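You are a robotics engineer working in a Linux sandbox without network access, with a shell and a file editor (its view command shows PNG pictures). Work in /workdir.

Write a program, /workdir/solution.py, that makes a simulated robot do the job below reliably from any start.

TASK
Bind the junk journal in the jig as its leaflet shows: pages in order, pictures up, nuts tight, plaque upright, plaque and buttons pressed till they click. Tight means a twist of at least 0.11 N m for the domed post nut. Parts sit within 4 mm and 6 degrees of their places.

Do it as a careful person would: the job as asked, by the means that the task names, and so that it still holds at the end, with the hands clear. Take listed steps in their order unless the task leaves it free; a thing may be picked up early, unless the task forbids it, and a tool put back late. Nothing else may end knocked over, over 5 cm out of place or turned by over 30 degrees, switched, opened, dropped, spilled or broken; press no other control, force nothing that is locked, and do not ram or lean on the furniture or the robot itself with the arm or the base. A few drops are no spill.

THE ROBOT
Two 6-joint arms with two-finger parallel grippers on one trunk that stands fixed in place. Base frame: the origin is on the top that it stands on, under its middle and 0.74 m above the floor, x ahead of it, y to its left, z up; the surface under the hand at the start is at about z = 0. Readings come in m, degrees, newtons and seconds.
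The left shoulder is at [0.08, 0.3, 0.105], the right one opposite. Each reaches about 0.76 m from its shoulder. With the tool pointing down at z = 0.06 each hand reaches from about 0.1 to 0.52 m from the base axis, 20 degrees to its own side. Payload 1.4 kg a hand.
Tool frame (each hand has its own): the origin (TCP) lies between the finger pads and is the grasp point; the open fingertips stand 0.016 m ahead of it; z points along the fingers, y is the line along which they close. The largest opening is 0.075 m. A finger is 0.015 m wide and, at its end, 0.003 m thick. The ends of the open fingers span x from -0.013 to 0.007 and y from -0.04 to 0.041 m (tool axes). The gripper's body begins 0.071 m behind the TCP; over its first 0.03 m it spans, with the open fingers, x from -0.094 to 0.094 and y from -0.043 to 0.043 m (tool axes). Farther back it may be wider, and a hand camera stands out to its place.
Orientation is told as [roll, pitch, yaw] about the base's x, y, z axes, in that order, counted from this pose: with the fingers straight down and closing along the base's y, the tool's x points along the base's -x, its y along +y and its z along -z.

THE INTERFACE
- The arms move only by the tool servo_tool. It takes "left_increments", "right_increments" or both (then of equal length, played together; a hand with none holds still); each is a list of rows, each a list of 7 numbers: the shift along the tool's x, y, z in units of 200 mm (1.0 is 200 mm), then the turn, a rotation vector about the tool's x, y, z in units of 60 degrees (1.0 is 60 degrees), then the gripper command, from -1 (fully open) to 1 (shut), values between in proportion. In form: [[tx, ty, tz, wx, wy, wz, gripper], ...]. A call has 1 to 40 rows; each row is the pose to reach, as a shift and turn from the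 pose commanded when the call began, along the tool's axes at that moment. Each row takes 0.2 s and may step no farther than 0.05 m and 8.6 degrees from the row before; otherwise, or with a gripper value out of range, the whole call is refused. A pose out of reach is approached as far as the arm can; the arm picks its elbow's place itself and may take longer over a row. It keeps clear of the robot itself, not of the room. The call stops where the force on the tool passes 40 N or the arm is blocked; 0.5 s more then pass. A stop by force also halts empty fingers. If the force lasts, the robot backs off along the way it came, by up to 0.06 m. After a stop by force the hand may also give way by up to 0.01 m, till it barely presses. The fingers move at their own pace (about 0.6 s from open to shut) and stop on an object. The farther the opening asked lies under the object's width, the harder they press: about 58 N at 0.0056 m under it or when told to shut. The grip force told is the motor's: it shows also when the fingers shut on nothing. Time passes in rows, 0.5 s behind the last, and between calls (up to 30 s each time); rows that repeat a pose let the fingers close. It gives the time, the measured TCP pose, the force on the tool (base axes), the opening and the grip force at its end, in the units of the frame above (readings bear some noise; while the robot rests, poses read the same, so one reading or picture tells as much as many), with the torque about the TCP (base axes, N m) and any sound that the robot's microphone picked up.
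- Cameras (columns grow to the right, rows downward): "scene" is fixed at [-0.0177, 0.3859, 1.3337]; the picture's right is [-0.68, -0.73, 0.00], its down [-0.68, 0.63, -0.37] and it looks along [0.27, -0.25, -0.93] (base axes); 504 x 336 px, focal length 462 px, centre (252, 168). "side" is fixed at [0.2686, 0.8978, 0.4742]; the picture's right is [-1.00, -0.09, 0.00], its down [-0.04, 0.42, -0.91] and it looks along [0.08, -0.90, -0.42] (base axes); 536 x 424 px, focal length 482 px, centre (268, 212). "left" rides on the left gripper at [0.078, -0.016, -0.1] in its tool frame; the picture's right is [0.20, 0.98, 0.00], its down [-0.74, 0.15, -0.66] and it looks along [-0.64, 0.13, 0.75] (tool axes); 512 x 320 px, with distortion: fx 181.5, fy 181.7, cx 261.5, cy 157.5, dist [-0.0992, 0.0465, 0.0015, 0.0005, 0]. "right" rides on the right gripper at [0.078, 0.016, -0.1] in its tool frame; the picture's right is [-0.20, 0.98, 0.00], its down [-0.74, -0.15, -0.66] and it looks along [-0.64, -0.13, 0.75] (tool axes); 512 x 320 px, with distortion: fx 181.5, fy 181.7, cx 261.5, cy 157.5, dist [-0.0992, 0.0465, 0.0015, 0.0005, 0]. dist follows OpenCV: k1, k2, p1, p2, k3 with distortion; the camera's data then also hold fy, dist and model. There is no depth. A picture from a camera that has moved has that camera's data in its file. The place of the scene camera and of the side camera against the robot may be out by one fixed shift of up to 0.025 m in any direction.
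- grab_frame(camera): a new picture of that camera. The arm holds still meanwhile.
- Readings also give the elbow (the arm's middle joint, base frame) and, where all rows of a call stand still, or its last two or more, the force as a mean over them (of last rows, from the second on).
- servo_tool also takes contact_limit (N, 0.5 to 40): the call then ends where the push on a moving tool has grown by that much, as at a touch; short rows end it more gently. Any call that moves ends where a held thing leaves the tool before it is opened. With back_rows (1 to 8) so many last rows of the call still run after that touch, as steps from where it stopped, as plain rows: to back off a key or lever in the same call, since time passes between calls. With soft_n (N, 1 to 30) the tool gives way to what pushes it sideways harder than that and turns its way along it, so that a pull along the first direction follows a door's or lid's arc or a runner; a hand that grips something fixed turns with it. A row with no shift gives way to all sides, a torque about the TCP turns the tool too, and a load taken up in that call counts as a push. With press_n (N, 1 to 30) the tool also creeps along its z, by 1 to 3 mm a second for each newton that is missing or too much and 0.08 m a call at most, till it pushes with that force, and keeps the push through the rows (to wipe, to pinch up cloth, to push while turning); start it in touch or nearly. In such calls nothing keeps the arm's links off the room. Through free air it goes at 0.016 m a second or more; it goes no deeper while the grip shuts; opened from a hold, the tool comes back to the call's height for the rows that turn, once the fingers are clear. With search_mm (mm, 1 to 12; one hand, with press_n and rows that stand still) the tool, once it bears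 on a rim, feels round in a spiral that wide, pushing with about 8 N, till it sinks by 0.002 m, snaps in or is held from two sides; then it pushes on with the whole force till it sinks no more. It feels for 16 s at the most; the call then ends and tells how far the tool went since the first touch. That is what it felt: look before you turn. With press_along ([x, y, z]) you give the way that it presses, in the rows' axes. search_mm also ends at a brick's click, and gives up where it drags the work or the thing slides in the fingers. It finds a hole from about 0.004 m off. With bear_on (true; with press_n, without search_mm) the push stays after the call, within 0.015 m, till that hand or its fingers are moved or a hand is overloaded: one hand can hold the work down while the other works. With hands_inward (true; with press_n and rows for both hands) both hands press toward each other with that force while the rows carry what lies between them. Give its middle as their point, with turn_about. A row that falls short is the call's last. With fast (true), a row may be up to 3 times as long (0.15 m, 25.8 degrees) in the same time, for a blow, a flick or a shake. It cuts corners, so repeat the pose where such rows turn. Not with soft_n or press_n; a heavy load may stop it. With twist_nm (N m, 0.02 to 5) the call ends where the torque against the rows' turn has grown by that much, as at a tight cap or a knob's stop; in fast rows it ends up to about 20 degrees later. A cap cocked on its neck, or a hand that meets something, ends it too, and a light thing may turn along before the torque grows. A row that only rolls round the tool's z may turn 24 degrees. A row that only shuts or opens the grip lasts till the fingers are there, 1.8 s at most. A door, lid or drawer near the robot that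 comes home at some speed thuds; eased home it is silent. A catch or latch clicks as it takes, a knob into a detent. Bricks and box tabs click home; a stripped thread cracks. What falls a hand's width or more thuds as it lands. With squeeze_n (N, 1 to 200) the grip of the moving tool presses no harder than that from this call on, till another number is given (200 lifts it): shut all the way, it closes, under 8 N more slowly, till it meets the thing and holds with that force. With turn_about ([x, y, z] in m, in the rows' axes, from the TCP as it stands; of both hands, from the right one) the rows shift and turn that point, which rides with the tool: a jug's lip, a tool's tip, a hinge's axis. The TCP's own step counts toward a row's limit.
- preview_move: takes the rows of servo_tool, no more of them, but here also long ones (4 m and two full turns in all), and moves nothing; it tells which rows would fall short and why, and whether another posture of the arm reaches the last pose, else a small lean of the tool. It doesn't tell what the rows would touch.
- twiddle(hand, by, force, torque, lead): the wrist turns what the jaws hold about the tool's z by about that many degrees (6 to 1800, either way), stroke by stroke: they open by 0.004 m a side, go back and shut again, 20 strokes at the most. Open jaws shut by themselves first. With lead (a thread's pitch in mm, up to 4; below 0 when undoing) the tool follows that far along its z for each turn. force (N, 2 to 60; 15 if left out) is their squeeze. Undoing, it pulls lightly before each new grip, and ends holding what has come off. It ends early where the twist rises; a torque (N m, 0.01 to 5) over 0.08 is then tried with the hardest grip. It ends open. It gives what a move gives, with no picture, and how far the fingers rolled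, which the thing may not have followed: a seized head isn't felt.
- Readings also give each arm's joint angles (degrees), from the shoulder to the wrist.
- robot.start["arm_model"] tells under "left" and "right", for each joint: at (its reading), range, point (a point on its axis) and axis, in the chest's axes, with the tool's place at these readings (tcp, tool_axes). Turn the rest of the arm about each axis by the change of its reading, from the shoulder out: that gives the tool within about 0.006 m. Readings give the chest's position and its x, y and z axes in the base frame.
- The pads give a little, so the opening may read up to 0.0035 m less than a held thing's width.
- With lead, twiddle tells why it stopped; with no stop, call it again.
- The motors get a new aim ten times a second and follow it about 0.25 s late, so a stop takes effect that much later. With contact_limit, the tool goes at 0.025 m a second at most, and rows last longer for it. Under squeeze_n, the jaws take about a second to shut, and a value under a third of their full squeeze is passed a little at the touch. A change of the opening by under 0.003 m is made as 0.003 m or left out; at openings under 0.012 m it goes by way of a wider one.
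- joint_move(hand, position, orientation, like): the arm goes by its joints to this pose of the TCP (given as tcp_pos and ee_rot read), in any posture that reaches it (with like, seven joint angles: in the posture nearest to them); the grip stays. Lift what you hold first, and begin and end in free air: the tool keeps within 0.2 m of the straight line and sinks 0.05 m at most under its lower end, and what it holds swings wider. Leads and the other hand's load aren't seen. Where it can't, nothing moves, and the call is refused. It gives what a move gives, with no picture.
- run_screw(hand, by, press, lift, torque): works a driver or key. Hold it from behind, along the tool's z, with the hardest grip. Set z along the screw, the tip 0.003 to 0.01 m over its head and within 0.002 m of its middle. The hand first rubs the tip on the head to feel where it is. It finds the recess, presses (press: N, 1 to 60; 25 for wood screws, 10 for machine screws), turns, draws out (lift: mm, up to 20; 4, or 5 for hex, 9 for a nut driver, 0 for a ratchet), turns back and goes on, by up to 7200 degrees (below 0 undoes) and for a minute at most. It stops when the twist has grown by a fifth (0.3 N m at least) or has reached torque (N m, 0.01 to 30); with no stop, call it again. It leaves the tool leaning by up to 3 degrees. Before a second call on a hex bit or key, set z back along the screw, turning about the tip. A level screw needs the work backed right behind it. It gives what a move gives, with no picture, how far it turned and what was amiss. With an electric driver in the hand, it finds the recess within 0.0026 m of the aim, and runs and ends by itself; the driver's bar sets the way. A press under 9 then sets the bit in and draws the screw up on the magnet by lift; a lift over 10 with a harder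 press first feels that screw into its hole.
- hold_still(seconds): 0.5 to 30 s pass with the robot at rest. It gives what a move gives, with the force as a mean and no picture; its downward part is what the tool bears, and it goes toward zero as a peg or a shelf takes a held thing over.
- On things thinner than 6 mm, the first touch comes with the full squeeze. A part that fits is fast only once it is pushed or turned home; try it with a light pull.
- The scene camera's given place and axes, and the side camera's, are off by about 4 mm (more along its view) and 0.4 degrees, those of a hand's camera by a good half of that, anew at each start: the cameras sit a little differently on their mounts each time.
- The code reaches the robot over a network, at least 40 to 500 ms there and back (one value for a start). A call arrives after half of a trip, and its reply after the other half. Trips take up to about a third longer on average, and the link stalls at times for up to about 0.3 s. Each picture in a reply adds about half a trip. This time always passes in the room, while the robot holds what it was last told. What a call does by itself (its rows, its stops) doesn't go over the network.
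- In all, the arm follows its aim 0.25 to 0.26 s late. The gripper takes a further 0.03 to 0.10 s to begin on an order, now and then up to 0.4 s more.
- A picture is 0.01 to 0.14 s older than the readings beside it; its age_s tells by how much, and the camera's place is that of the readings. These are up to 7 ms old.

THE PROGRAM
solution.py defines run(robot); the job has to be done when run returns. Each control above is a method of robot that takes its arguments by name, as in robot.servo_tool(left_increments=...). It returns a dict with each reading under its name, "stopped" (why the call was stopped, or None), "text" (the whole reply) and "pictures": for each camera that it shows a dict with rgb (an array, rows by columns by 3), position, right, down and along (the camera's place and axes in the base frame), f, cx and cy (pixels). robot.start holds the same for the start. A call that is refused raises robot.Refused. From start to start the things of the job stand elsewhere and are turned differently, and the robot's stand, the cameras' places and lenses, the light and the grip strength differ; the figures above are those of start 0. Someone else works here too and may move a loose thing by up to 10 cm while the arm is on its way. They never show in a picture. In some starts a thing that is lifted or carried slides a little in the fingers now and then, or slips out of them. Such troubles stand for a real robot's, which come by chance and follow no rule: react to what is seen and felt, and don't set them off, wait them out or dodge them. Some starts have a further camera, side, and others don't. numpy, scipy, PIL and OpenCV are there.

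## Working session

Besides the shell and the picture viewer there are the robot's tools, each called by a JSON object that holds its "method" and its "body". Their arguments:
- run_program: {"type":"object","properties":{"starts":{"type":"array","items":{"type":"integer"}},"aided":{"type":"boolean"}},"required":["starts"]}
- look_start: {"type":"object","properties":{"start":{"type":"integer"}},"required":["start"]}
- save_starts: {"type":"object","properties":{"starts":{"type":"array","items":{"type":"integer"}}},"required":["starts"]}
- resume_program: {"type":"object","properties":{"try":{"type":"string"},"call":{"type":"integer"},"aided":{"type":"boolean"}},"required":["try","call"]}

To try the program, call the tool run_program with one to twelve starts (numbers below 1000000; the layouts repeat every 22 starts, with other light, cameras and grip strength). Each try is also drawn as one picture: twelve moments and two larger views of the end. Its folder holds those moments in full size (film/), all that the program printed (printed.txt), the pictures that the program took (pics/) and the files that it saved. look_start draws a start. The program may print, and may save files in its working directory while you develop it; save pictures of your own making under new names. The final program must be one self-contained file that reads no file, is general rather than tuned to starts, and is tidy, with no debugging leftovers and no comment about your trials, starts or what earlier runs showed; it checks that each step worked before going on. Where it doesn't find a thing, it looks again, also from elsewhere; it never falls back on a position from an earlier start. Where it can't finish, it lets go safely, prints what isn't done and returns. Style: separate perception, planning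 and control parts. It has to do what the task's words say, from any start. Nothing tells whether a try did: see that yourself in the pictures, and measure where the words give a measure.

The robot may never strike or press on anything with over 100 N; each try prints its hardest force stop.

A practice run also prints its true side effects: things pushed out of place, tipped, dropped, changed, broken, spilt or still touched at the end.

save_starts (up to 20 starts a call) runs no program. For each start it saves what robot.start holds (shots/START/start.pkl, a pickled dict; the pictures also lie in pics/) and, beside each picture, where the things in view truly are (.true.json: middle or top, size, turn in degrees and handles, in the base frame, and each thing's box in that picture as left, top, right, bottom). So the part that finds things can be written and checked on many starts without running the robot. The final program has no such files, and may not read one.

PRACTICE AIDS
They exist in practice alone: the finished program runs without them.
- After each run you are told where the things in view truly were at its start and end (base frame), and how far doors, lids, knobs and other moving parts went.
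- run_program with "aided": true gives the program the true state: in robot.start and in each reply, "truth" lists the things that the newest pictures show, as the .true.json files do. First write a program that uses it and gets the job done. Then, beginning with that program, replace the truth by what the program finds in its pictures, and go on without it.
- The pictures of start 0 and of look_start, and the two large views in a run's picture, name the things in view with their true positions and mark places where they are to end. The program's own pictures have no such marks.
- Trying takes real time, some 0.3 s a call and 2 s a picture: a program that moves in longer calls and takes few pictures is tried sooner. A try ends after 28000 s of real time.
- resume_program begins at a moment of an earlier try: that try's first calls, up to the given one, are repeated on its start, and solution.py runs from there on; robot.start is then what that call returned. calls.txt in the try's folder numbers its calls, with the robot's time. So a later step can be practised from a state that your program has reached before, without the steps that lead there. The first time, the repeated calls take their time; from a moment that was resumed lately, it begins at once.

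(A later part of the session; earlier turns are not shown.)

```bash
cd /workdir; sed -n 100,132p src/b_vision.py; cat src/c_things.py src/c_things_small.py
```

```text
                for sc in (-1, 1):
                    if count and (sb * eye[b] > self.half[b] or sc * eye[c] > self.half[c]):
                        p = np.zeros((count, 3))
                        p[:, a] = ((np.arange(count) + 0.5) / count * 2 - 1) * self.half[a]
                        p[:, b], p[:, c] = sb * self.half[b], sc * self.half[c]
                        points.append(p)
                        tangents.append(np.tile(np.eye(3)[a], (count, 1)))
        return points, tangents

    def hit(self, eye, rays):
        """Where rays from the eye enter, in ray lengths, and whether that is on the top."""
        with np.errstate(divide="ignore", invalid="ignore"):
            a, b = (-self.half - eye) / rays, (self.half - eye) / rays
        near, far = np.minimum(a, b), np.maximum(a, b)
        entry = near.max(1)
        return np.where((entry < far.min(1)) & (entry > 0), entry, np.inf), (near[:, 2] >= entry) & (eye[2] > 0)


class Card(Block):
    """A thin sheet whose cut edge is a light line."""

    rim = True

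    def outline(self, eye, spacing):
        points, tangents = [], []
        for a in (0, 1):
            count = int(2 * self.half[a] / spacing) + 1
            for side in (-1, 1):
                p = np.zeros((count, 3))
                p[:, a] = ((np.arange(count) + 0.5) / count * 2 - 1) * self.half[a]
                p[:, 1 - a] = side * self.half[1 - a]
                p[:, 2] = 0 if side * eye[1 - a] > self.half[1 - a] else np.sign(eye[2]) * self.half[2]
                points.append(p)
# =============================================================================
# Perception: the things of the job
# =============================================================================

TABLE, WOOD, DARK_WOOD, BRASS = (185, 175, 158), (185, 130, 80), (80, 55, 45), (150, 110, 45)
LEDGER, CARD, MAROON = (190, 175, 130), (215, 205, 190), (60, 22, 28)

JIG_SIZE = np.array([0.1628, 0.1226, 0.04])
COVER_SIZE = np.array([0.142, 0.102, 0.004])
PAGE_SIZE = np.array([0.136, 0.096, 0.001])
LINING, POST_TOP, POST_DIAMETER = 0.044, 0.071, 0.0045
POSTS = np.array([[-0.04, 0.038, 0.0], [0.04, 0.038, 0.0]])

SHEETS = {"ledger": LEDGER, "green": (30, 95, 55), "yellow": (200, 170, 45), "blue": (50, 70, 110),
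          "purple": (75, 40, 125), "pink": (205, 140, 160), "red": (135, 25, 30), "cover": (75, 24, 34)}
LEAFLET_ORDER = ["blue", "ledger", "red", "green", "ledger", "pink", "ledger", "yellow", "purple", "ledger", "cover"]
SLOTS = ["ledger"] * 4 + ["green", "yellow", "blue", "purple", "pink", "red", "cover"]
SLOT_PITCH, SLOT_RISE, LEAN = 0.0254, 0.004, 6.0
RACK_SIZE = np.array([0.286, 0.116, 0.045])


def sheet_size(name):
    return COVER_SIZE if name == "cover" else PAGE_SIZE


def sheet_holes(name):
    return POSTS if name == "cover" else POSTS - 0.002 * Y


def sheet_solid(name, T=np.eye(4), shade=1.0):
    """A page or the front cover: x runs to its top, y to its holes, z out of its picture."""
    kind, back = (Block, SHEETS[name]) if name == "cover" else (Card, LEDGER if name == "ledger" else CARD)
    return kind(T[:3, 3], sheet_size(name), shade * np.array(back), tuple(shade * c for c in SHEETS[name]), T[:3, :3])


def sheet_shape(name):
    """A sheet with its holes and the border that is printed on it."""
    size = sheet_size(name)
    face = size[2] / 2 * Z
    shape = [sheet_solid(name)] + [Round(hole + side * face, 0.0057, 2e-5, UNKNOWN) for hole in sheet_holes(name) for side in (-1, 1)]
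    if name in ("green", "blue", "purple", "red"):
        shape.append(Frame(face, (size - 0.0054) * [1, 1, 0], UNKNOWN))
    if name == "blue":
        shape.append(Block(face, (*(size[:2] - 0.0125), 1e-5), CARD))
    return shape


def sheet_corners(name):
    return np.array(list(itertools.product((-1, 0, 1), (-1, 1), (0,)))) * sheet_size(name) / 2


def stack_top(laid):
    return LINING + sum(sheet_size(name)[2] for name in laid)


def jig_shape(laid=()):
    """The jig with the back cover, its posts, and the sheets that lie on it."""
    fences = [((0, 0.0554), (0.12, 0.0086)), ((0, -0.0554), (0.12, 0.0086)),
              ((0.0754, 0), (0.0086, 0.08)), ((-0.0754, 0), (0.0086, 0.08))]
    top = stack_top(laid)
    shape = [Block((0, 0, JIG_SIZE[2] / 2), JIG_SIZE, WOOD), Block((0, 0, LINING - 0.002), COVER_SIZE, MAROON, LEDGER)]
    shape += [Block((*at, 0.042), (*size, 0.004), DARK_WOOD) for at, size in fences]
    shape += [Round((x, y, (POST_TOP + top) / 2), POST_DIAMETER, POST_TOP - top, BRASS) for x, y, _ in POSTS]
    if laid:
        size = (*sheet_size(laid[-1])[:2], top - LINING)
        shape.append(Block((0, (POSTS - sheet_holes(laid[-1]))[0, 1], (top + LINING) / 2), size, LEDGER, SHEETS[laid[-1]], edges=False))
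    return shape


def slot_pose(slot, lean=LEAN):
    """Where a sheet stands in the rack's frame."""
    foot = pose(((slot - 5) * SLOT_PITCH, 0, 0.006 + slot * SLOT_RISE), turn(Y, lean - 90))
    return foot @ pose(X * sheet_size(SLOTS[slot])[0] / 2)


def upright_in(slot):
    """Where a sheet stands free of both walls of its slot."""
    return pose(0.001 * X) @ slot_pose(slot, 0.0)


def rack_shape(leans):
    """The rack with the sheets that are left in it; `leans` maps their slots to their lean."""
    wedge = Wedge((0, 0, RACK_SIZE[2] / 2), RACK_SIZE, SLOT_RISE / SLOT_PITCH, (85, 52, 38))
    return [wedge] + [sheet_solid(SLOTS[slot], slot_pose(slot, lean), 0.7) for slot, lean in leans.items()]


def find_on_table(view, shape, area, yaws, pixels):
    """The best fit of a shape that stands somewhere in the area, or None."""
    loose = freedoms((0.008, 0.008, 0.003), (0, 0, 3))
    fits = [Fit([view], shape, T, loose, behind=TABLE).search(300) for T in scan(view, shape, area, yaws, TABLE, pixels)]
    return max(fits, key=lambda fit: fit.support.sum(), default=None)


def level(T, height=0.0):
    """The pose set level at that height."""
    return flat_pose((T[0, 3], T[1, 3], height), yaw_of(T))


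class Bench:
    """What is known of the things on the table."""

    def __init__(self, jig):
        self.jig, self.rack = jig, None
        self.leans = dict.fromkeys(range(len(SLOTS)), LEAN)
        self.laid = []

    def sheet_in(self, slot):
        return self.rack @ slot_pose(slot, self.leans[slot])

    def solids(self):
        return [(self.jig, jig_shape(self.laid))] + ([] if self.rack is None else [(self.rack, rack_shape(self.leans))])


def locate_jig(view, bench, shift=0.003, degrees=0.7):
    """Fits the jig, given the doubt about the camera's pose."""
    loose = camera_freedoms(view, bench.jig, shift, degrees)
    fit = Fit([view], jig_shape(bench.laid), bench.jig, loose, bench.solids()[1:], TABLE)
    return fit.search(3000 if shift > 0.005 else 700)


def locate_rack(view, bench, shift=0.002):
    """Fits the rack, given the doubt about its place."""
    loose = np.vstack([freedoms((shift, shift, 0), (0, 0, 250 * shift)), camera_freedoms(view, bench.rack, 0.002, 0.5)])
    return Fit([view], rack_shape(bench.leans), bench.rack, loose, bench.solids()[:1], TABLE).search(1000)


def locate_in_rack(view, bench, rack, slot):
    """Fits one sheet, which may lean either way in its slot, given the rack's pose as this view shows it."""
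    name, rest = SLOTS[slot], {k: lean for k, lean in bench.leans.items() if k != slot}
    loose = freedoms((0.0005, 0.0015, 0.001), (0, 4, 0), pivot=-X * sheet_size(name)[0] / 2)
    return Fit([view], [sheet_solid(name, shade=0.7)], rack @ slot_pose(slot, bench.leans[slot]), loose,
               [(rack, rack_shape(rest))]).search(500)


def locate_held(view, name, guess, pinch, slip, doubt, around=()):
    """Fits a sheet held at `pinch` (its own frame), which may have slid by `slip`; the hand's place is in `doubt`."""
    loose = freedoms((slip, slip, doubt), (400 * doubt, 400 * doubt, 700 * slip), pivot=pinch)
    return Fit([view], sheet_shape(name), guess, loose, around).search(1500 if slip > 0.002 else 600)
# =============================================================================
# Perception: the small parts
# =============================================================================

# How dark the plaque's face is, by the millimetre, as it looks when upright.
GREETINGS = np.array([[float(c) for c in row] for row in """
10000000000000000000000000000000000000000000011
10000000000000000000000000000000000000000000011
10000112110000000000000000111000000000000000011
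10001234321000000000000111232100000000000000001
10012354432110000000111233343100100111111100001
10013553332222222222222576443222221233222211001
10014642123555555545655797664466643566656531001
10014653235677888789875786676688966888878741001
10013665556655798679864686676788866889878842001
10012478755543576456643565565666654799766631001
10001368633321233223322233333333322477533211001
10001466421110111111110111111111111465211100001
10001243210000000000000000000000001232100000001
10000111100000000000000000000000000111000000001
10000000000000000000000000000000000000000000001
10000000000000000000000000000000000000000000001
11000000000000000000000000000000000000000001111
""".split()], np.float32)[::-1, ::-1]


def blobs(measure, valid, points, step, threshold):
    """Places where a measure stands out from its surroundings over the size of a small part."""
    weight = valid.astype(np.float32)
    centre, surround = (cv2.GaussianBlur(measure * weight, (0, 0), s / step) / (cv2.GaussianBlur(weight, (0, 0), s / step) + 0.02)
                        for s in (0.004, 0.016))
    rise = (centre - surround) * valid
    peaks = (rise == ndimage.maximum_filter(rise, int(0.02 / step))) & (rise > threshold)
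    return list(zip(rise[peaks], points[peaks]))


def lettering(light, valid, points, step):
    """Places and yaws at which the brightness looks like the plaque's word, best first."""
    size = int(0.052 / step) | 1
    best, yaws = np.zeros_like(light), np.zeros_like(light)
    for yaw in range(0, 360, 8):
        M = cv2.getRotationMatrix2D(np.array(GREETINGS.shape[::-1]) / 2 - 0.5, yaw, 0.001 / step)
        M[:, 2] += size // 2 + 0.5 - np.array(GREETINGS.shape[::-1]) / 2
        inside = np.float32(cv2.warpAffine(np.ones_like(GREETINGS), M, (size, size)) > 0.99)
        word = -cv2.warpAffine(GREETINGS, M, (size, size))
        word = (word - word[inside > 0].mean()) * inside
        mean, square = (cv2.filter2D(image, -1, inside / inside.sum()) for image in (light, light ** 2))
        score = cv2.filter2D(light, -1, word / norm(word)) / np.sqrt((np.abs(square - mean ** 2) + 0.001) * inside.sum())
        yaws[score > best] = yaw
        best = np.maximum(best, score)
    best *= ndimage.minimum_filter(valid, int(0.016 / step))
    peaks = (best == ndimage.maximum_filter(best, int(0.04 / step))) & (best > 0.6)
    return sorted(zip(best[peaks], points[peaks], yaws[peaks]), key=lambda found: -found[0])


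def spot_parts(view, bench, centre, half, step=0.0015):
    """What looks like brass, like a button or like the plaque on the table round `centre`: kind, strength, pose."""
    image, valid, points = view.plan(pose((*centre[:2], 0.01)), (half, half), step)
    valid &= cast(view.eye, points.reshape(-1, 3), bench.solids(), UNKNOWN)[1].reshape(valid.shape) > 1.01
    valid &= (points[..., 0] < bench.jig[0, 3] + 0.215) & (points[..., 0] > 0.03)
    light, warmth, green = np.moveaxis(tones(image), -1, 0)
    found = [("brass", rise, pose(point)) for rise, point in blobs(green - 0.05 * warmth, valid, points, step, 0.04)]
    found += [("button", rise, pose(point)) for rise, point in blobs(green - warmth, valid, points, step, 0.15)]
    return found + [("plaque", score, flat_pose(point, yaw)) for score, point, yaw in lettering(light, valid, points, step)[:3]]
```

```bash
cd /workdir; cat src/d_planning.py src/f_control.py
```

```text
# =============================================================================
# Planning: collision model and paths
# =============================================================================

FINGER_BALLS = np.array([
    [0.000, 0.000, 0.011, 0.005], [-0.007, 0.000, 0.010, 0.005], [0.001, 0.000, -0.003, 0.006],
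    [-0.014, 0.000, -0.004, 0.006], [0.000, 0.001, -0.017, 0.007], [-0.023, 0.001, -0.015, 0.007],
    [-0.002, 0.004, -0.032, 0.009], [-0.020, 0.004, -0.032, 0.009], [-0.038, 0.003, -0.029, 0.009],
    [-0.058, 0.006, -0.043, 0.011], [-0.006, 0.011, -0.051, 0.014], [-0.032, 0.011, -0.051, 0.014],
    [-0.083, 0.008, -0.051, 0.013]])
BODY_BALLS = np.array(
    [[x, y, -0.083, 0.019] for x in (-0.075, -0.04, -0.005) for y in (-0.024, 0.024)]
    + [[-0.044, 0, -0.11, 0.032], [-0.044, 0, -0.14, 0.031], [-0.044, 0, -0.17, 0.033], [-0.083, 0, -0.105, 0.018],
       [0.0, 0, -0.122, 0.011], [0.027, 0, -0.12, 0.011], [0.054, 0, -0.117, 0.012]])
WRIST_BALLS = np.array([[0, 0, 0, 0.04], [0.037, 0, 0.02, 0.035], [WRIST_LINK, 0, 0.068, 0.042]])
FOREARM_BALLS = np.array([[x, 0, 0.06, 0.034] for x in np.linspace(0, 0.21, 6)] + [[0, 0, 0.02, 0.05]])
UPPER_ARM_BALLS = np.array([[0, 0, z, 0.038] for z in np.linspace(0, 0.22, 6)])
NO_BALLS = np.zeros((0, 4))


def hand_balls(hand, opening):
    """Balls (x, y, z, radius) that cover a hand, in its tool frame; the fingers come first."""
    finger = FINGER_BALLS + [0, opening / 2, 0, 0]
    camera = [[0.086, 0.016 * MIRROR[hand], -0.11, 0.019]]
    return np.vstack([finger, finger * [1, -1, 1, 1], BODY_BALLS, camera])


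def placed(T, balls):
    """Balls carried by the pose or poses T."""
    centres = balls[:, :3] @ np.swapaxes(T[..., :3, :3], -1, -2) + T[..., None, :3, 3]
    return np.concatenate([centres, np.broadcast_to(balls[:, 3:], centres.shape[:-1] + (1,))], -1)


def ball_gap(a, b):
    """Least gap between two sets of balls, per leading index."""
    square = (a[..., :3] ** 2).sum(-1)[..., :, None] + (b[..., :3] ** 2).sum(-1)[..., None, :] \
        - 2 * a[..., :3] @ np.swapaxes(b[..., :3], -1, -2)
    return (np.sqrt(np.maximum(square, 0)) - a[..., :, None, 3] - b[..., None, :, 3]).min((-1, -2))


class Box:
    """An obstacle: pose of its middle and its half sizes."""

    def __init__(self, T, half):
        self.T, self.half = T, np.asarray(half, float)

    def gap(self, balls):
        d = np.abs((balls[..., :3] - self.T[:3, 3]) @ self.T[:3, :3]) - self.half
        outside = np.sqrt((np.maximum(d, 0) ** 2).sum(-1))
        return (outside + np.minimum(d.max(-1), 0) - balls[..., 3]).min(-1)


def arm_balls(model, q, carried):
    """Balls of the hand (with its load) and wrist, of the forearm, and of the upper arm with the foot."""
    upper, fore, wrist, tool = model.links(q)
    foot = placed(model.foot, np.array([[*arm_base(model.hand)[:2], z, 0.04] for z in (0.02, 0.06)]))
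    inner = placed(upper, UPPER_ARM_BALLS)
    inner = np.concatenate([inner, np.broadcast_to(foot, inner.shape[:-2] + foot.shape)], -2)
    return np.concatenate([placed(tool, carried), placed(wrist, WRIST_BALLS)], -2), placed(fore, FOREARM_BALLS), inner


class Space:
    """The room in which one arm moves: boxes, the other arm, and the arm itself."""

    def __init__(self, model, carried, boxes, other_balls=None):
        self.model, self.carried, self.boxes, self.other_balls = model, carried, boxes, other_balls

    def gaps(self, q):
        """Clearance (m) to each obstacle for postures q (n, 6), as an array (n, obstacles)."""
        outer, fore, inner = arm_balls(self.model, np.nan_to_num(q), self.carried)
        moving = np.concatenate([outer, fore, inner[..., 2:len(UPPER_ARM_BALLS), :]], -2)
        gaps = [box.gap(moving) for box in self.boxes]
        gaps.append(ball_gap(outer, inner) - 0.008)
        gaps.append(ball_gap(outer[..., :len(self.carried), :], fore[..., :-3, :]))
        if self.other_balls is not None:
            gaps.append(ball_gap(moving, self.other_balls))
        return np.stack(gaps, -1)

    def clearance(self, q):
        return np.where(joint_room(q) > 0, self.gaps(q).min(-1), -1.0)

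    def route(self, start, goal, margin=0.025):
        """Postures that lead from start to goal; the margin shrinks only as far as the two ends demand."""
        ends = np.array([start, goal])
        end_gaps, end_tools = self.gaps(ends) - 0.002, self.model.tool(ends)

        def free(q):
            tools = self.model.tool(q)
            need = np.full((len(q), end_gaps.shape[1]), margin)
            for gap, tool in zip(end_gaps, end_tools):
                away = np.linalg.norm(tools[:, :3, 3] - tool[:3, 3], axis=1)
                need = np.minimum(need, gap + 0.2 * np.maximum(away - 0.02, 0)[:, None])
            return (self.gaps(q) >= need).all(1) & (joint_room(q) > min(2, joint_room(ends).min() - 1))

        def leg(a, b):
            steps = int(np.abs((b - a) * [1, 1, 1, 0.7, 0.6, 0.4]).max() / 1.5) + 2
            return a + (b - a) * np.linspace(0, 1, steps)[1:, None]

        def open_between(a, b):
            q = leg(a, b)
            return free(q[len(q) // 2::6]).all() and free(q).all()

        way = [start, goal] if open_between(start, goal) else self.grow_trees(start, goal, leg, free)
        short, i = [way[0]], 0
        while i < len(way) - 1:
            i = next(j for j in range(len(way) - 1, i, -1) if j == i + 1 or open_between(way[i], way[j]))
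            short.append(way[i])
        return short

    def paced(self, way):
        """One posture for each row along the way; the rows are short where things are near."""
        q = np.vstack([way[0]] + [np.linspace(a, b, int(np.abs(b - a).max()) + 2)[1:] for a, b in zip(way, way[1:])])
        tools = self.model.tool(q)
        steps = inverse(tools[:-1]) @ tools[1:]
        shift, angle = np.linalg.norm(steps[:, :3, 3], axis=1), np.linalg.norm(rotation_vector(steps[:, :3, :3]), axis=1)
        longest = np.clip(0.6 * ndimage.minimum_filter1d(self.gaps(q[1:]).min(1), 7), 0.009, 0.045)
        cost = np.max([(shift + 0.08 * angle) / longest, shift / 0.035, np.degrees(angle) / 6,
                       np.abs(np.diff(q, axis=0)).max(1) / 9], axis=0)
        total = np.r_[0, np.cumsum(cost + 1e-9)]
        marks = np.r_[np.linspace(0, total[-1], int(total[-1]) + 2)[1:-1], total[-1] - min(0.2, total[-1] / 4), total[-1]]
        return np.stack([np.interp(marks, total, column) for column in q.T], 1)

    def grow_trees(self, start, goal, leg, free):
        """Two random trees, grown from both ends till they meet."""
        rng = np.random.default_rng(0)
        trees = [([start], [-1]), ([goal], [-1])]
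        low, high = JOINT_RANGE[:, 0] + [60, 30, 25, 5, 8, 4], JOINT_RANGE[:, 1] - [80, 40, 15, 3, 8, 4]

        def extend(tree, target):
            nodes, parents = tree
            near = int(np.argmin(np.linalg.norm((np.array(nodes) - target) * [1, 1, 1, 0.6, 0.5, 0.3], axis=1)))
            q = leg(nodes[near], target)
            good = free(q)
            count = len(q) if good.all() else int(np.argmin(good)) - 1
            if count > 0:
                nodes.append(q[count - 1])
                parents.append(near)
            return count > 0, count == len(q)

        def branch(tree):
            nodes, parents = tree
            way, i = [], len(nodes) - 1
            while i >= 0:
                way.append(nodes[i])
                i = parents[i]
            return way

        for n in range(1200):
            a, b = trees[n % 2], trees[1 - n % 2]
            centre = a[0][rng.integers(len(a[0]))] if n % 3 else start + (goal - start) * rng.random()
            spread = min(8 + n / 2, 40) * np.array([0.7, 1, 1, 1, 1, 0.8])
            if extend(a, np.clip(centre + rng.normal(size=6) * spread, low, high))[0] and extend(b, a[0][-1])[1]:
                return branch(trees[0])[::-1] + branch(trees[1])[1:]
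        raise Trouble(f"no free way for the {self.model.hand} arm")


def straight_way(model, start, T, step):
    """Postures that take the tool straight from where it is at `start` to T."""
    origin = model.tool(start)
    d = difference(origin, T)
    count = int(max(norm(d[:3]) / step, norm(d[3:]) / min(8 * step, 0.1))) + 1
    return model.joints(np.array([origin @ nudge(d * n / count) for n in range(1, count + 1)]))
# =============================================================================
# Control
# =============================================================================

FRICTION_LEAD = np.array([0.2, 0.33, 0.45, 0.4, 0.42, 0.4])
PARKED = np.array([0.0, -20.0, 100.0, 65.0, 90.0, 0.0])
RESTS = np.array([[swing, *bend, 90.0, 0.0] for swing in range(-60, 61, 15)
                  for bend in (PARKED[1:4], (-45, 115, 75), (-35, 85, 80), (-60, 130, 50))])
MOST_ROWS = 40


class Lag:
    """Running estimate of how far (degrees) each joint stays behind its command, by sag and by friction."""

    def __init__(self):
        self.x, self.doubt = np.r_[np.zeros(6), FRICTION_LEAD], np.diag(np.repeat([0.15, 0.1], 6) ** 2)

    def at(self, heading):
        return self.x[:6] + self.x[6:] * heading

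    def learn(self, error, heading, J, travelled):
        """One step of a Kalman filter; J is the arm's Jacobian, through which the scatter of its aim comes."""
        self.doubt += np.diag(np.repeat([0.08, 0.03], 6) ** 2) * min(travelled + 0.03, 1)
        scatter = np.linalg.solve(J, np.diag(np.repeat([0.0005, 0.002], 3)))
        H = np.c_[np.eye(6), np.diag(heading)]
        spread = H @ self.doubt @ H.T + scatter @ scatter.T + np.diag((0.08 + 0.4 * (1 - np.abs(heading))) ** 2)
        gain = self.doubt @ H.T @ np.linalg.inv(spread)
        self.x += gain @ np.clip(error, -2, 2)
        self.doubt -= gain @ H @ self.doubt


class Arm:
    """One arm. Its commands lead the wanted readings by what friction and sag hold back."""

    def __init__(self, rig, hand):
        self.rig, self.hand, self.width, self.load = rig, hand, MAX_OPENING, NO_BALLS
        self.read(rig.robot.start)
        self.model = ArmModel(hand, inverse(forward(hand, self.q)) @ told_pose(rig.robot.start["pictures"][hand]))
        self.lag, self.empty_force = Lag(), 0.0
        self.lose_command()

    def read(self, reply):
        self.reply, self.q, self.opening = reply, joints_read(self.hand, reply), reply[self.hand + "_opening"]

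    @property
    def tool(self):
        return self.model.tool(self.q)

    @property
    def carried(self):
        return np.vstack([hand_balls(self.hand, self.opening), self.load])

    def balls(self, with_load=True):
        return np.vstack(arm_balls(self.model, self.q, self.carried if with_load else hand_balls(self.hand, self.opening)))

    @property
    def holding(self):
        """Shut on even a thin card, the fingers press harder than when they are shut on nothing."""
        force = self.reply[self.hand + "_gripper_force"]
        return force > (4 if self.opening > 0.002 else self.empty_force + 7)

    def feel_empty(self):
        self.grip(0.0)
        self.grip(0.0)
        self.empty_force = self.reply[self.hand + "_gripper_force"]

    def lose_command(self):
        """After a stop the commanded pose is known only roughly."""
        self.goal, self.heading, self.command, self.in_step = self.q, np.zeros(6), forward(self.hand, self.q), False

    def get_in_step(self):
        """Makes the pose as it reads the commanded one; for free air only."""
        if not self.in_step:
            self.lose_command()
            self.rig.call("joint_move", hand=self.hand, position=list(self.reply[self.hand + "_tcp_pos"]),
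                          orientation=list(self.reply[self.hand + "_ee_rot"]))
            self.in_step = True

    def aim(self, q):
        self.heading = np.clip(self.heading + (q - self.goal) / 0.15, -1, 1)
        self.goal = q
        return forward(self.hand, q + self.lag.at(self.heading))

    def send(self, aims, **options):
        """Plays commanded poses and returns why the call stopped, if it did."""
        steps = [difference(self.command, T) for T in aims]
        rows = [[*(d[:3] / 0.2).tolist(), *(np.degrees(d[3:]) / 60).tolist(), 1 - 2 * self.width / MAX_OPENING] for d in steps]
        self.command = aims[-1]
        reply = self.rig.call("servo_tool", **{self.hand + "_increments": rows}, **options)
        stopped = reply["stopped"] or ("out of reach" if "out of reach" in reply["text"] else None)
        if stopped:
            self.lose_command()
        return stopped

    def follow(self, postures, free=True):
        """Goes through the postures, one a row, and learns from the error that is left in free air."""
        before, aims = self.q, [self.command]
        for q in postures:
            origin = aims[-1]
            d = difference(origin, self.aim(q))
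            count = int(max(norm(d[:3]) / 0.048, np.degrees(norm(d[3:])) / 8.3)) + 1
            aims += [origin @ nudge(d * n / count) for n in range(1, count + 1)]
        for n in range(1, len(aims), MOST_ROWS):
            stopped = self.send(aims[n:n + MOST_ROWS])
            if stopped:
                raise Trouble(f"the {self.hand} arm was stopped: {stopped}")
        note("move", self.hand[0], len(postures), "q", self.q.round(0), "err", (self.goal - self.q).round(2), "hd", self.heading.round(1), "mm", (1e3 * (self.model.tool(self.goal) - self.tool)[:3, 3]).round(1), self.lag.x.round(2))  #DBG
        if free and self.in_step and norm(self.shortfall) < 0.012:
            self.lag.learn(self.goal - self.q, self.heading, jacobian(self.hand, self.q), effort(before, self.q))

    @property
    def shortfall(self):
        """The way from where the tool is to where it was sent."""
        return (self.model.tool(self.goal) - self.tool)[:3, 3]

    def glide(self, *poses, step=0.008, free=True):
        """Moves the tool along straight lines through the poses."""
        postures = self.goal[None]
        for T in poses:
            postures = np.vstack([postures, straight_way(self.model, postures[-1], T, step)])
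            if joint_room(postures[1:]).min() < min(0, joint_room(self.goal) - 0.5):
                raise Trouble(f"the {self.hand} arm can't go straight there")
        self.follow(postures[1:], free)

    def withdraw(self, distance):
        """Draws the hand back along its fingers as far as the joints allow."""
        postures = straight_way(self.model, self.goal, backed(self.tool, distance), 0.007)
        able = np.minimum.accumulate(joint_room(postures)) > 0
        if able.any():
            self.follow(postures[able])

    def grip(self, width, **options):
        self.width = float(width)
        self.send([self.command] * 2, **options)

    def look(self):
        picture = self.rig.picture(self.hand)
        self.q = joints_for(self.hand, told_pose(picture) @ inverse(self.model.told_mount))
        return View(picture, self.tool @ self.model.mount, self.rig.balls())


class Rig:
    """The robot with both of its arms."""

    def __init__(self, robot):
        self.robot = robot
        self.arms = {hand: Arm(self, hand) for hand in HANDS}
        self.models = {hand: arm.model for hand, arm in self.arms.items()}

    def call(self, name, **arguments):
        try:
            reply = getattr(self.robot, name)(**arguments)
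        except self.robot.Refused as refusal:
            for arm in self.arms.values():
                arm.lose_command()
            raise Trouble(f"{name} was refused: {refusal}") from refusal
        for arm in self.arms.values():
            arm.read(reply)
        return reply

    def picture(self, camera):
        return self.robot.grab_frame(camera=camera)["pictures"][camera]

    def balls(self):
        return np.vstack([arm.balls(with_load=False) for arm in self.arms.values()])

    def scene(self, picture=None):
        picture = picture or self.picture("scene")
        return View(picture, told_pose(picture), self.balls())

    def space(self, arm, boxes):
        return Space(arm.model, arm.carried, boxes, self.arms[other(arm.hand)].balls())

    def travel(self, arm, q, boxes, make_way=True):
        """Takes an arm to a posture round all obstacles; if allowed, the other arm goes out of the way."""
        if not joint_room(q) > 0:
            raise Trouble(f"the place is out of the {arm.hand} arm's reach")
        arm.get_in_step()
        if make_way:
            self.make_way(arm, q[None], boxes)
        try:
            way = self.space(arm, boxes).route(arm.goal, q)
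        except Trouble:
            if not make_way:
                raise
            self.make_way(arm, np.linspace(arm.goal, q, 6), boxes, 0.12)
            way = self.space(arm, boxes).route(arm.goal, q)
        arm.follow(self.space(arm, boxes).paced(way))

    def make_way(self, arm, postures, boxes, gap=0.055):
        """Puts the other arm to rest elsewhere if it is nearer than `gap` to this arm in one of the postures."""
        idle = self.arms[other(arm.hand)]
        swept = np.concatenate(arm_balls(arm.model, postures, arm.carried), -2).reshape(-1, 4)
        if ball_gap(idle.balls(), swept) < gap:
            room = np.minimum(Space(idle.model, idle.carried, [], swept).gaps(RESTS)[:, -1], gap + 0.05)
            clearance = np.minimum(self.space(idle, boxes).clearance(RESTS), 0.04)
            self.travel(idle, RESTS[np.argmax(room + 5 * clearance - 0.02 * effort(RESTS, PARKED))], boxes, False)
```

```bash
cd /workdir; cat src/e_plans.py src/g_task.py
```

```text
# =============================================================================
# Planning: obstacles, places to look from, and holds on the sheets
# =============================================================================

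SHEET_OPENING = 0.014
STAND_OFF = 0.04
SLOT_LIFT = 0.028
HAND_GAP = 0.022


def obstacles(bench, jig_top=POST_TOP + 0.006, open_rack=False, without_slot=None, floor=0.022):
    """Boxes round all that stands on the table; `floor` covers the small things that lie about."""
    x, y = bench.jig[:2, 3]
    slope = turn(Y, -55)
    boxes = [Box(pose((0, 0, floor - 1)), (5, 5, 1)),
             Box(pose((0, y - 1.565, 0)), (5, 1, 5)),
             Box(pose((0, 0, 0.5)), (0.05, 0.05, 0.5)),
             Box(pose((x + 0.19, y + 0.51, 0) + slope @ (0.17, 0, -0.05), slope), (0.17, 0.7, 0.05)),
             Box(pose((x + 0.05, y + 0.44, 0)), (0.14, 0.085, 0.05)),
             Box(pose((x, y + 0.78, 0)), (0.11, 0.19, 0.1)),
             Box(bench.jig, (*JIG_SIZE[:2] / 2, jig_top))]
    rise = turn(Y, -np.degrees(np.arctan(SLOT_RISE / SLOT_PITCH)))
    if bench.rack is None:
        return boxes + [Box(pose((x + 0.03, y - 0.25, 0)), (0.24, 0.16, 0.19))]
    boxes.append(Box(bench.rack @ pose((0, 0, RACK_SIZE[2]), rise) @ pose(-0.05 * Z), (0.147, 0.058, 0.05)))
    if open_rack:
        boxes += [Box(bench.sheet_in(slot), sheet_size(SLOTS[slot]) / 2) for slot in bench.leans if slot != without_slot]
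    elif bench.leans:
        first, last = (slot_pose(slot)[:3, 3] for slot in (min(bench.leans), max(bench.leans)))
        boxes.append(Box(bench.rack @ pose((first + last) / 2, rise), (norm(last - first) / 2 + 0.022, 0.051, 0.072)))
    return boxes


def sheet_balls(name, T):
    """Balls that cover a sheet with the pose T."""
    x, y = sheet_size(name)[:2] / 2 - 0.007
    return placed(T, np.array([(a, b, 0, 0.01) for a in np.linspace(-x, x, 7) for b in np.linspace(-y, y, 5)]))


def effort(a, b):
    """How far apart postures are, in units of about a quarter turn."""
    return np.linalg.norm((a - b) * [1, 1, 1, 0.7, 0.7, 0.5], axis=-1) / 90


def blocked(eyes, points, balls):
    """For each eye (n, 3) and point (n, k, 3): whether a ball stands between them."""
    rays, centres = points - eyes[:, None], balls[:, :3] - eyes[:, None]
    length = np.linalg.norm(rays, axis=-1, keepdims=True)
    along = rays @ centres.transpose(0, 2, 1) / length
    inside = balls[:, 3] ** 2 - (centres ** 2).sum(-1)[:, None] + along ** 2
    return ((inside > 0) & (along > 0.03) & (along < length)).any(-1)


class Sight(NamedTuple):
    """What a camera should see, and from where: within `cone` degrees of the line `towards` from the first point."""
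    points: np.ndarray
    towards: np.ndarray
    cone: float
    distances: tuple


def viewpoints(space, sight, seed, margin=0.025, count=8000):
    """Postures from which the hand's camera has about that sight, and the merit of each."""
    rng, model, points, towards = np.random.default_rng(seed), space.model, sight.points, unit(sight.towards)
    slant = rng.uniform(0, 1, count) ** 0.7 * rng.choice([1, 1, 2], count)
    tips = np.radians(np.minimum(sight.cone * slant, 100))[:, None]
    away = np.cos(tips) * towards + np.sin(tips) * unit(np.cross(towards, rng.normal(size=(count, 3))))
    distance = rng.uniform(*sight.distances, count)
    eyes = points[0] + away * distance[:, None]
    along = unit(points.mean(0) - eyes)
    across = unit(np.cross(along, rng.normal(size=(count, 3))))
    axes = np.stack([across, np.cross(along, across), along], -1)
    cameras = pose(eyes, axes @ turns(0, -rng.uniform(-5, 30, count)) @ turns(1, rng.uniform(-40, 40, count)))
    q = model.joints(cameras @ inverse(model.mount))
    merit = np.minimum(joint_room(q), 12) / 40 - 0.5 * slant ** 2 - 0.8 * np.log(distance / sight.distances[0])
    q, cameras, merit = (part[joint_room(q) > 3] for part in (q, cameras, merit))
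    local = (points - cameras[:, None, :3, 3]) @ cameras[:, :3, :3]
    seen = (np.abs(local[..., :2]) < local[..., 2:] * [1.35, 0.85]).all(-1)
    seen &= ~blocked(np.zeros((len(q), 3)), local, placed(inverse(model.mount), space.carried))
    best = np.argsort(-merit - 4 * seen.mean(1) - seen[:, 0])[:500]
    q, eyes, seen, merit = q[best], cameras[best, :3, 3], seen[best], merit[best]
    if space.other_balls is not None:
        seen &= ~blocked(eyes, np.broadcast_to(points, seen.shape + (3,)), space.other_balls)
    free = space.clearance(q) > margin
    return q[free], (merit + 4 * seen.mean(1) + seen[:, 0])[free]


def best_viewpoint(space, near, sights, shun=(), seed=0):
    """A good posture for one of the sights, near the posture `near` and unlike those in `shun`."""
    q, merit = (np.concatenate(part) for part in zip(*(viewpoints(space, sight, seed) for sight in sights)))
    if not len(q):
        raise Trouble(f"the {space.model.hand} hand finds no place to look from")
    merit = merit - 0.25 * effort(q, near)
    if len(shun):
        merit += 2 * np.minimum(effort(q[:, None], np.array(shun)).min(1), 0.6)
    return q[np.argmax(merit)]


def jig_points(bench):
    corners = np.array(list(itertools.product((-0.5, 0, 0.5), (-0.5, 0.5), (1,)))) * JIG_SIZE
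    return apply(bench.jig, np.vstack([LINING * Z, corners, POSTS + POST_TOP * Z]))


def edge_hold(point, angle, side):
    """Tool pose in a sheet's frame for a pinch at `point`; the fingers come from the direction `angle`."""
    c, s = np.cos(np.radians(angle)), np.sin(np.radians(angle))
    z, x = np.array([-c, -s, 0]), side * np.array([-s, c, 0])
    return pose((*point, 0), np.stack([x, np.cross(z, x), z], 1))


def clamped(T):
    """A measured pinch, put back into the sheet's plane, where the fingers keep it."""
    return edge_hold(T[:2, 3], np.degrees(np.arctan2(-T[1, 2], -T[0, 2])), -np.sign(T[2, 1]))


def edge_holds(name):
    """Pinches all round a sheet."""
    x, y = sheet_size(name)[:2] / 2 - 0.004
    places = [((a, side * y), side * 90) for side in (-1, 1) for a in (-0.048, -0.025, 0, 0.025, 0.04, 0.052)]
    places += [((side * x, b), 90 - side * 90) for side in (-1, 1) for b in (-0.032, 0, 0.032)]
    return np.array([edge_hold(point, outward + slant, side)
                     for point, outward in places for slant in range(-40, 41, 10) for side in (-1, 1)])


def backed(T, distance=STAND_OFF):
    return T @ pose(-distance * Z)


def ease(space, poses, enough=0.02):
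    """How well the arm takes each row of poses (n, k, 4, 4): 1 is with room to spare, below 0 is not at all."""
    q = space.model.joints(poses)
    room = np.minimum(joint_room(q), (np.nan_to_num(q[..., 2]) - 25) / 2)
    result = np.minimum((room.min(1) - 2) / 12, 1)
    result[np.abs(np.diff(np.nan_to_num(q), axis=1)).max((1, 2), initial=0) > 60] = -1
    able = result > 0
    if able.any():
        gap = space.clearance(q[able].reshape(-1, 6)).reshape(able.sum(), -1).min(1) / enough
        result[able] = np.minimum(result[able], gap) + 0.1 * np.minimum(gap, 2)
    return result


def slim(balls):
    """A hand's balls with the fingers counted as thinner, for work in which they must come near things."""
    balls = balls.copy()
    balls[:2 * len(FINGER_BALLS), 3] -= 0.007
    return balls


class Hold(NamedTuple):
    """A hand and its tool's pose in the frame of the thing that it holds."""
    hand: str
    T: np.ndarray


def post_boxes(bench):
    return [Box(bench.jig @ pose(hole), (0.002, 0.002, POST_TOP)) for hole in POSTS]


def pick_options(model, bench, slot):
    """Ways to take a sheet from the rack: merit, hold, and where the sheet leaves to, from upright in its slot."""
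    name, sheet, holds = SLOTS[slot], bench.sheet_in(slot), edge_holds(SLOTS[slot])
    boxes = obstacles(bench, jig_top=stack_top(bench.laid), open_rack=True, without_slot=slot) + post_boxes(bench)
    hand, upright = slim(hand_balls(model.hand, SHEET_OPENING)), bench.rack @ upright_in(slot)
    space, lift = Space(model, hand, boxes), pose(SLOT_LIFT * X)
    merits = ease(space, np.stack([backed(sheet @ holds), sheet @ holds], 1))
    space.carried = slim(hand_balls(model.hand, 0))
    merits = np.minimum(merits, ease(space, np.stack([upright @ holds, upright @ lift @ holds], 1), 0.008))
    exits = pose([(0.16, 0, 0), (0.12, 0.115, 0), (0.07, 0.115, 0), (0.12, -0.115, 0), (0.07, -0.115, 0)])
    halfway = pose((exits[:, :3, 3] + lift[:3, 3]) / 2)
    options = []
    for k in np.argsort(-merits)[:min(30, (merits > 0).sum())]:
        space.carried = np.vstack([slim(hand_balls(model.hand, 0)), sheet_balls(name, inverse(holds[k])) - [0, 0, 0, 0.009]])
        out = ease(space, upright @ np.stack([halfway, exits], 1) @ holds[k], 0.008)
        if out.max() > 0:
            merit = min(merits[k], out.max() + 0.2) - norm(holds[k, :3, 3])
            options.append((merit, Hold(model.hand, holds[k]), exits[np.argmax(out)]))
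    return options


def over_posts(bench, name, height, tilt):
    """Pose of a sheet with its holes on the posts' lines and its underside there at that height, in the mean."""
    R = turn(Y, tilt[1]) @ turn(X, tilt[0])
    return bench.jig @ pose(POSTS.mean(0) + height * Z, R) @ pose(sheet_size(name)[2] / 2 * Z - sheet_holes(name).mean(0))


def stagger(tilt):
    """How far each hole of a tilted sheet lies above or below their mean."""
    return abs(np.sin(np.radians(tilt[1]))) * POSTS[1, 0]


def release_height(bench, tilt):
    return max(POST_TOP - 0.007, stack_top(bench.laid) + 0.012) - stagger(tilt)


def lay_options(model, bench, name):
    """Ways to bring a sheet onto the posts: merit, hold, and the sheet's tilt about x and y."""
    x, y = sheet_size(name)[:2] / 2 - 0.004
    ways = [((along - 0.004 * side + 0.008 * np.sin(np.radians(angle - 90)), y), angle, side)
            for along in (0, 0.012) for angle in range(50, 146, 5) for side in (-1, 1)]
    ways += [((0.059, y), angle, 1) for angle in range(90, 126, 5)]
    holds = np.array([edge_hold(*way) for way in ways])
    space = Space(model, slim(hand_balls(model.hand, SHEET_OPENING)), obstacles(bench, jig_top=stack_top(bench.laid)) + post_boxes(bench))
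    options = []
    for pitch in (0.0, 2.5, 5.0):
        spare = release_height(bench, (0, pitch)) - x * np.sin(np.radians(pitch)) - stack_top(bench.laid) - 0.001
        tilt = (min(10.0, np.degrees(spare / (y + 0.042))), pitch)
        low, high = (over_posts(bench, name, z, tilt) @ holds for z in (release_height(bench, tilt), POST_TOP + 0.03))
        merits = ease(space, np.stack([high, low, backed(low, 0.03)], 1), 0.008)
        merits -= pitch / 25 + 7 * np.abs(holds[:, 0, 3]) + 0.1 * np.abs(holds[:, 0, 2])
        options += [(merit, Hold(model.hand, T), tilt) for merit, T in zip(merits, holds) if merit > -0.3 and spare >= 0]
    return options


def waiting_posture(space, bench, high):
    """A posture like `high`, swung aside so far that the jig is open to view."""
    radius = norm(space.model.tool(high)[:2, 3] - arm_base(space.model.hand)[:2])
    q = high + np.outer([1, -1], np.eye(6)[0]) * np.degrees(0.16 / radius)
    outward = -MIRROR[space.model.hand] * (space.model.tool(q)[:, 1, 3] - bench.jig[1, 3])
    return q[np.argmax(np.minimum(space.clearance(q), 0.03) + 0.05 * outward)]


def plan_push(model, bench, tool):
    """Poses over and on the stack for pushing it down between the posts, with the tool turned about as it is."""
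    spot = apply(bench.jig, POSTS.mean(0))
    attitudes = np.array([turn(X, steep) @ turn(Z, swing) @ tool[:3, :3]
                          for steep in (10, 20, 30, 45, 60) for swing in (-20, -10, 0, 10, 20)])
    poses = np.stack([pose(spot + height * Z, attitudes) @ pose(-FINGER_REACH * Z)
                      for height in (POST_TOP + 0.016, stack_top(bench.laid) + 0.002)], 1)
    space = Space(model, hand_balls(model.hand, 0), obstacles(bench, jig_top=0.0) + post_boxes(bench))
    merits = ease(space, poses, 0.015) - 0.3 * np.nan_to_num(effort(model.joints(poses[:, 0]), model.joints(tool)))
    return poses[np.argmax(merits)]


def hand_room(hold, others):
    """Gap between a hand on a sheet and the other hand at each of the other holds, also as they come and go."""
    mine = np.vstack([placed(T, hand_balls(hold.hand, 0.02)) for T in (hold.T, backed(hold.T))])
    theirs = hand_balls(other(hold.hand), 0.02)
    return np.minimum(ball_gap(placed(others, theirs), mine), ball_gap(placed(backed(others), theirs), mine))


def passes_needed(hold, wanted):
    if hold.hand == wanted.hand:
        return 2
    return 1 if hand_room(hold, wanted.T) > HAND_GAP else 3


def plan_sheet(models, bench, slot):
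    """The pick and the lay that together suit a sheet best."""
    picks = sorted((o for hand in HANDS for o in pick_options(models[hand], bench, slot)), key=lambda o: -o[0])
    lays = sorted((o for hand in HANDS for o in lay_options(models[hand], bench, SLOTS[slot])), key=lambda o: -o[0])
    if not picks or not lays:
        raise Trouble(f"the {SLOTS[slot]} sheet is out of reach")
    best, most = None, -np.inf
    for pick, lay in itertools.product(picks, lays[:40]):
        if min(pick[0], 0.9) + lay[0] - 0.15 > most:
            merit = min(pick[0], 0.9) + lay[0] - 0.15 * passes_needed(pick[1], lay[1])
            if merit > most:
                best, most = (pick[1:], lay[1:]), merit
    return best


def next_holds(name, hold, wanted):
    """Holds for the free hand that bring the sheet one pass nearer to the wanted hold."""
    passes = passes_needed(hold, wanted)
    if passes == 1:
        return wanted.T[None]
    holds = edge_holds(name)
    room = hand_room(hold, holds)
    if passes == 2:
        room = np.minimum(room, hand_room(wanted, holds))
    return holds[room >= min(room.max(), 0.045)]


def plan_pass(models, bench, name, hold, holds, near, seed=0):
    """A pose of the sheet at which the free hand can take it with one of `holds`, and that hold."""
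    rng, count, boxes = np.random.default_rng(seed), 30000, obstacles(bench)
    giver, taker = hold.hand, other(hold.hand)
    middle = np.array([0.3, 0.5 * bench.jig[1, 3] - 0.03, 0.25])
    attitudes = Rotation.random(count, random_state=seed).as_matrix()
    sheets = pose(middle + rng.normal(size=(count, 3)) * [0.04, 0.05, 0.04], attitudes)
    sheets = sheets[joint_room(models[giver].joints(sheets @ hold.T)) > 8]
    chosen = holds[rng.integers(len(holds), size=len(sheets))]
    q = {hand: models[hand].joints(np.stack([backed(sheets @ T), sheets @ T], 1))
         for hand, T in ((giver, hold.T), (taker, chosen))}
    room = np.minimum(*(joint_room(q[hand]).min(1) for hand in HANDS))
    merit = np.minimum(room, 22) / 22 - 3 * np.linalg.norm(chosen[:, :3, 3], axis=1) \
        - 0.25 * sum(effort(q[hand][:, 1], near[hand]) for hand in HANDS)
    hands = {hand: hand_balls(hand, 0.02) for hand in HANDS}
    for k in np.argsort(-np.where(room > 6, merit, -99))[:min(200, (room > 6).sum())]:
        giving = np.vstack(arm_balls(models[giver], q[giver][k, 1], hands[giver]))
        if (min(box.gap(sheet_balls(name, sheets[k])) for box in boxes) > 0.03
                and Space(models[giver], hands[giver], boxes).clearance(q[giver][k]).min() > 0.025
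                and Space(models[taker], hands[taker], boxes).clearance(q[taker][k]).min() > 0.025
                and Space(models[taker], hands[taker], [], giving).clearance(q[taker][k]).min() > HAND_GAP - 0.003):
            return sheets[k], Hold(taker, chosen[k])
    raise Trouble(f"no place to pass the {name} sheet from hand to hand")
# =============================================================================
# The job: getting to know the bench
# =============================================================================

GOOD_MATCH = 0.3


class Workplace:
    """The robot at the bench: finds the jig and the rack, and learns from the jig how the arms truly stand."""

    def __init__(self, robot):
        self.rig = Rig(robot)
        self.arms, self.bench = self.rig.arms, None

    def travel(self, arm, q, make_way=True, **boxes):
        self.rig.travel(arm, q, obstacles(self.bench, **boxes), make_way)

    def make_way(self, arm, poses):
        self.rig.make_way(arm, arm.model.joints(np.array(poses)), obstacles(self.bench))

    def look_from(self, arm, sights, near=None, shun=(), seed=0):
        space = self.rig.space(arm, obstacles(self.bench))
        self.travel(arm, best_viewpoint(space, arm.q if near is None else near, sights, shun, seed), make_way=False)
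        return arm.look()

    def survey(self):
        view = self.rig.scene(self.rig.robot.start["pictures"]["scene"])
        jig = find_on_table(view, jig_shape(), ((0.15, 0.45), (-0.36, 0.24)), [0], 3)
        self.bench = Bench(flat_pose((*jig.T[:2, 3], 0), 0))
        x, y = jig.T[:2, 3]
        rack = find_on_table(view, rack_shape(self.bench.leans), ((x - 0.1, x + 0.19), (y - 0.3, y - 0.16)), range(-30, 31, 6), 6)
        self.bench.rack = level(rack.T)
        note("scene jig", jig.T[:3, 3], jig.match, "rack", rack.T[:3, 3], yaw_of(rack.T), rack.match)  #DBG
        for arm in self.arms.values():
            self.travel(arm, PARKED, make_way=False)
            arm.feel_empty()
        for arm in self.arms.values():
            self.calibrate(arm)
            self.travel(arm, PARKED)
        self.find_rack()

    def find_rack(self):
        """Looks down on the rack, and searches round its last place if it isn't there."""
        bench, visited = self.bench, []
        points = apply(bench.rack, [0.1 * Z, *itertools.product((-0.13, 0.13), (-0.05, 0.05), (0.04, 0.16))])
        for n in range(4):
            arm = self.arms["left" if n == 2 else "right"]
            sights = [Sight(points, side * bench.rack[:3, 1] + 1.5 * Z, 25, (0.22 + 0.02 * n, 0.33)) for side in (-1, 1)]
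            view = self.look_from(arm, sights, shun=visited, seed=n)
            visited.append(arm.q)
            fit = locate_rack(view, bench, 0.008)
            if fit.match < GOOD_MATCH + 0.1:
                area = [(middle - 0.11, middle + 0.11) for middle in bench.rack[:2, 3]]
                found = find_on_table(view, rack_shape(bench.leans), area, yaw_of(bench.rack) + np.arange(-30, 31, 5), 10)
                fit = max(fit, found or fit, key=lambda fit: fit.support.sum())
            show(fit, "findrack")  #DBG
            if fit.match > GOOD_MATCH:
                bench.rack = level(fit.T)
                return
        raise Trouble("the rack was not found")

    def calibrate(self, arm):
        visited = []
        for n, bearing in enumerate((0, 180, 240, 300, 0, 60, 120)):
            towards = Z + min(n, 0.7) * turn(Z, bearing) @ X
            sight = Sight(jig_points(self.bench), towards, 35, (0.24, 0.3) if n < 2 else (0.16, 0.25))
            view = self.look_from(arm, [sight], shun=visited, seed=n)
            visited.append(arm.q)
            known = len(arm.model.sightings)
            fit = locate_jig(view, self.bench, *((0.015, 3) if known == 0 else (0.006, 2) if known < 4 else (0.003, 1)))
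            show(fit, "cal", arm.hand)  #DBG
            if fit.match > GOOD_MATCH:
                if not any(model.sightings for model in self.rig.models.values()):
                    shift = (fit.T - self.bench.jig)[:3, 3] * [1, 1, 0]
                    self.bench.jig, self.bench.rack = shifted(self.bench.jig, shift), shifted(self.bench.rack, shift)
                self.learn(arm, view, fit)

    def learn(self, arm, view, fit):
        """Corrects the view and the arm's model by a fit of the jig."""
        view.T = self.bench.jig @ inverse(fit.T) @ view.T
        arm.model.learn(arm.q, view.T, self.bench.jig)
        note("learnt", arm.hand, "left over", np.round(apart(view.T, arm.tool @ arm.model.mount), 4), "zero", arm.model.zero.round(1), "seat", (arm.model.mount - arm.model.told_mount)[:3, 3].round(4))  #DBG
```

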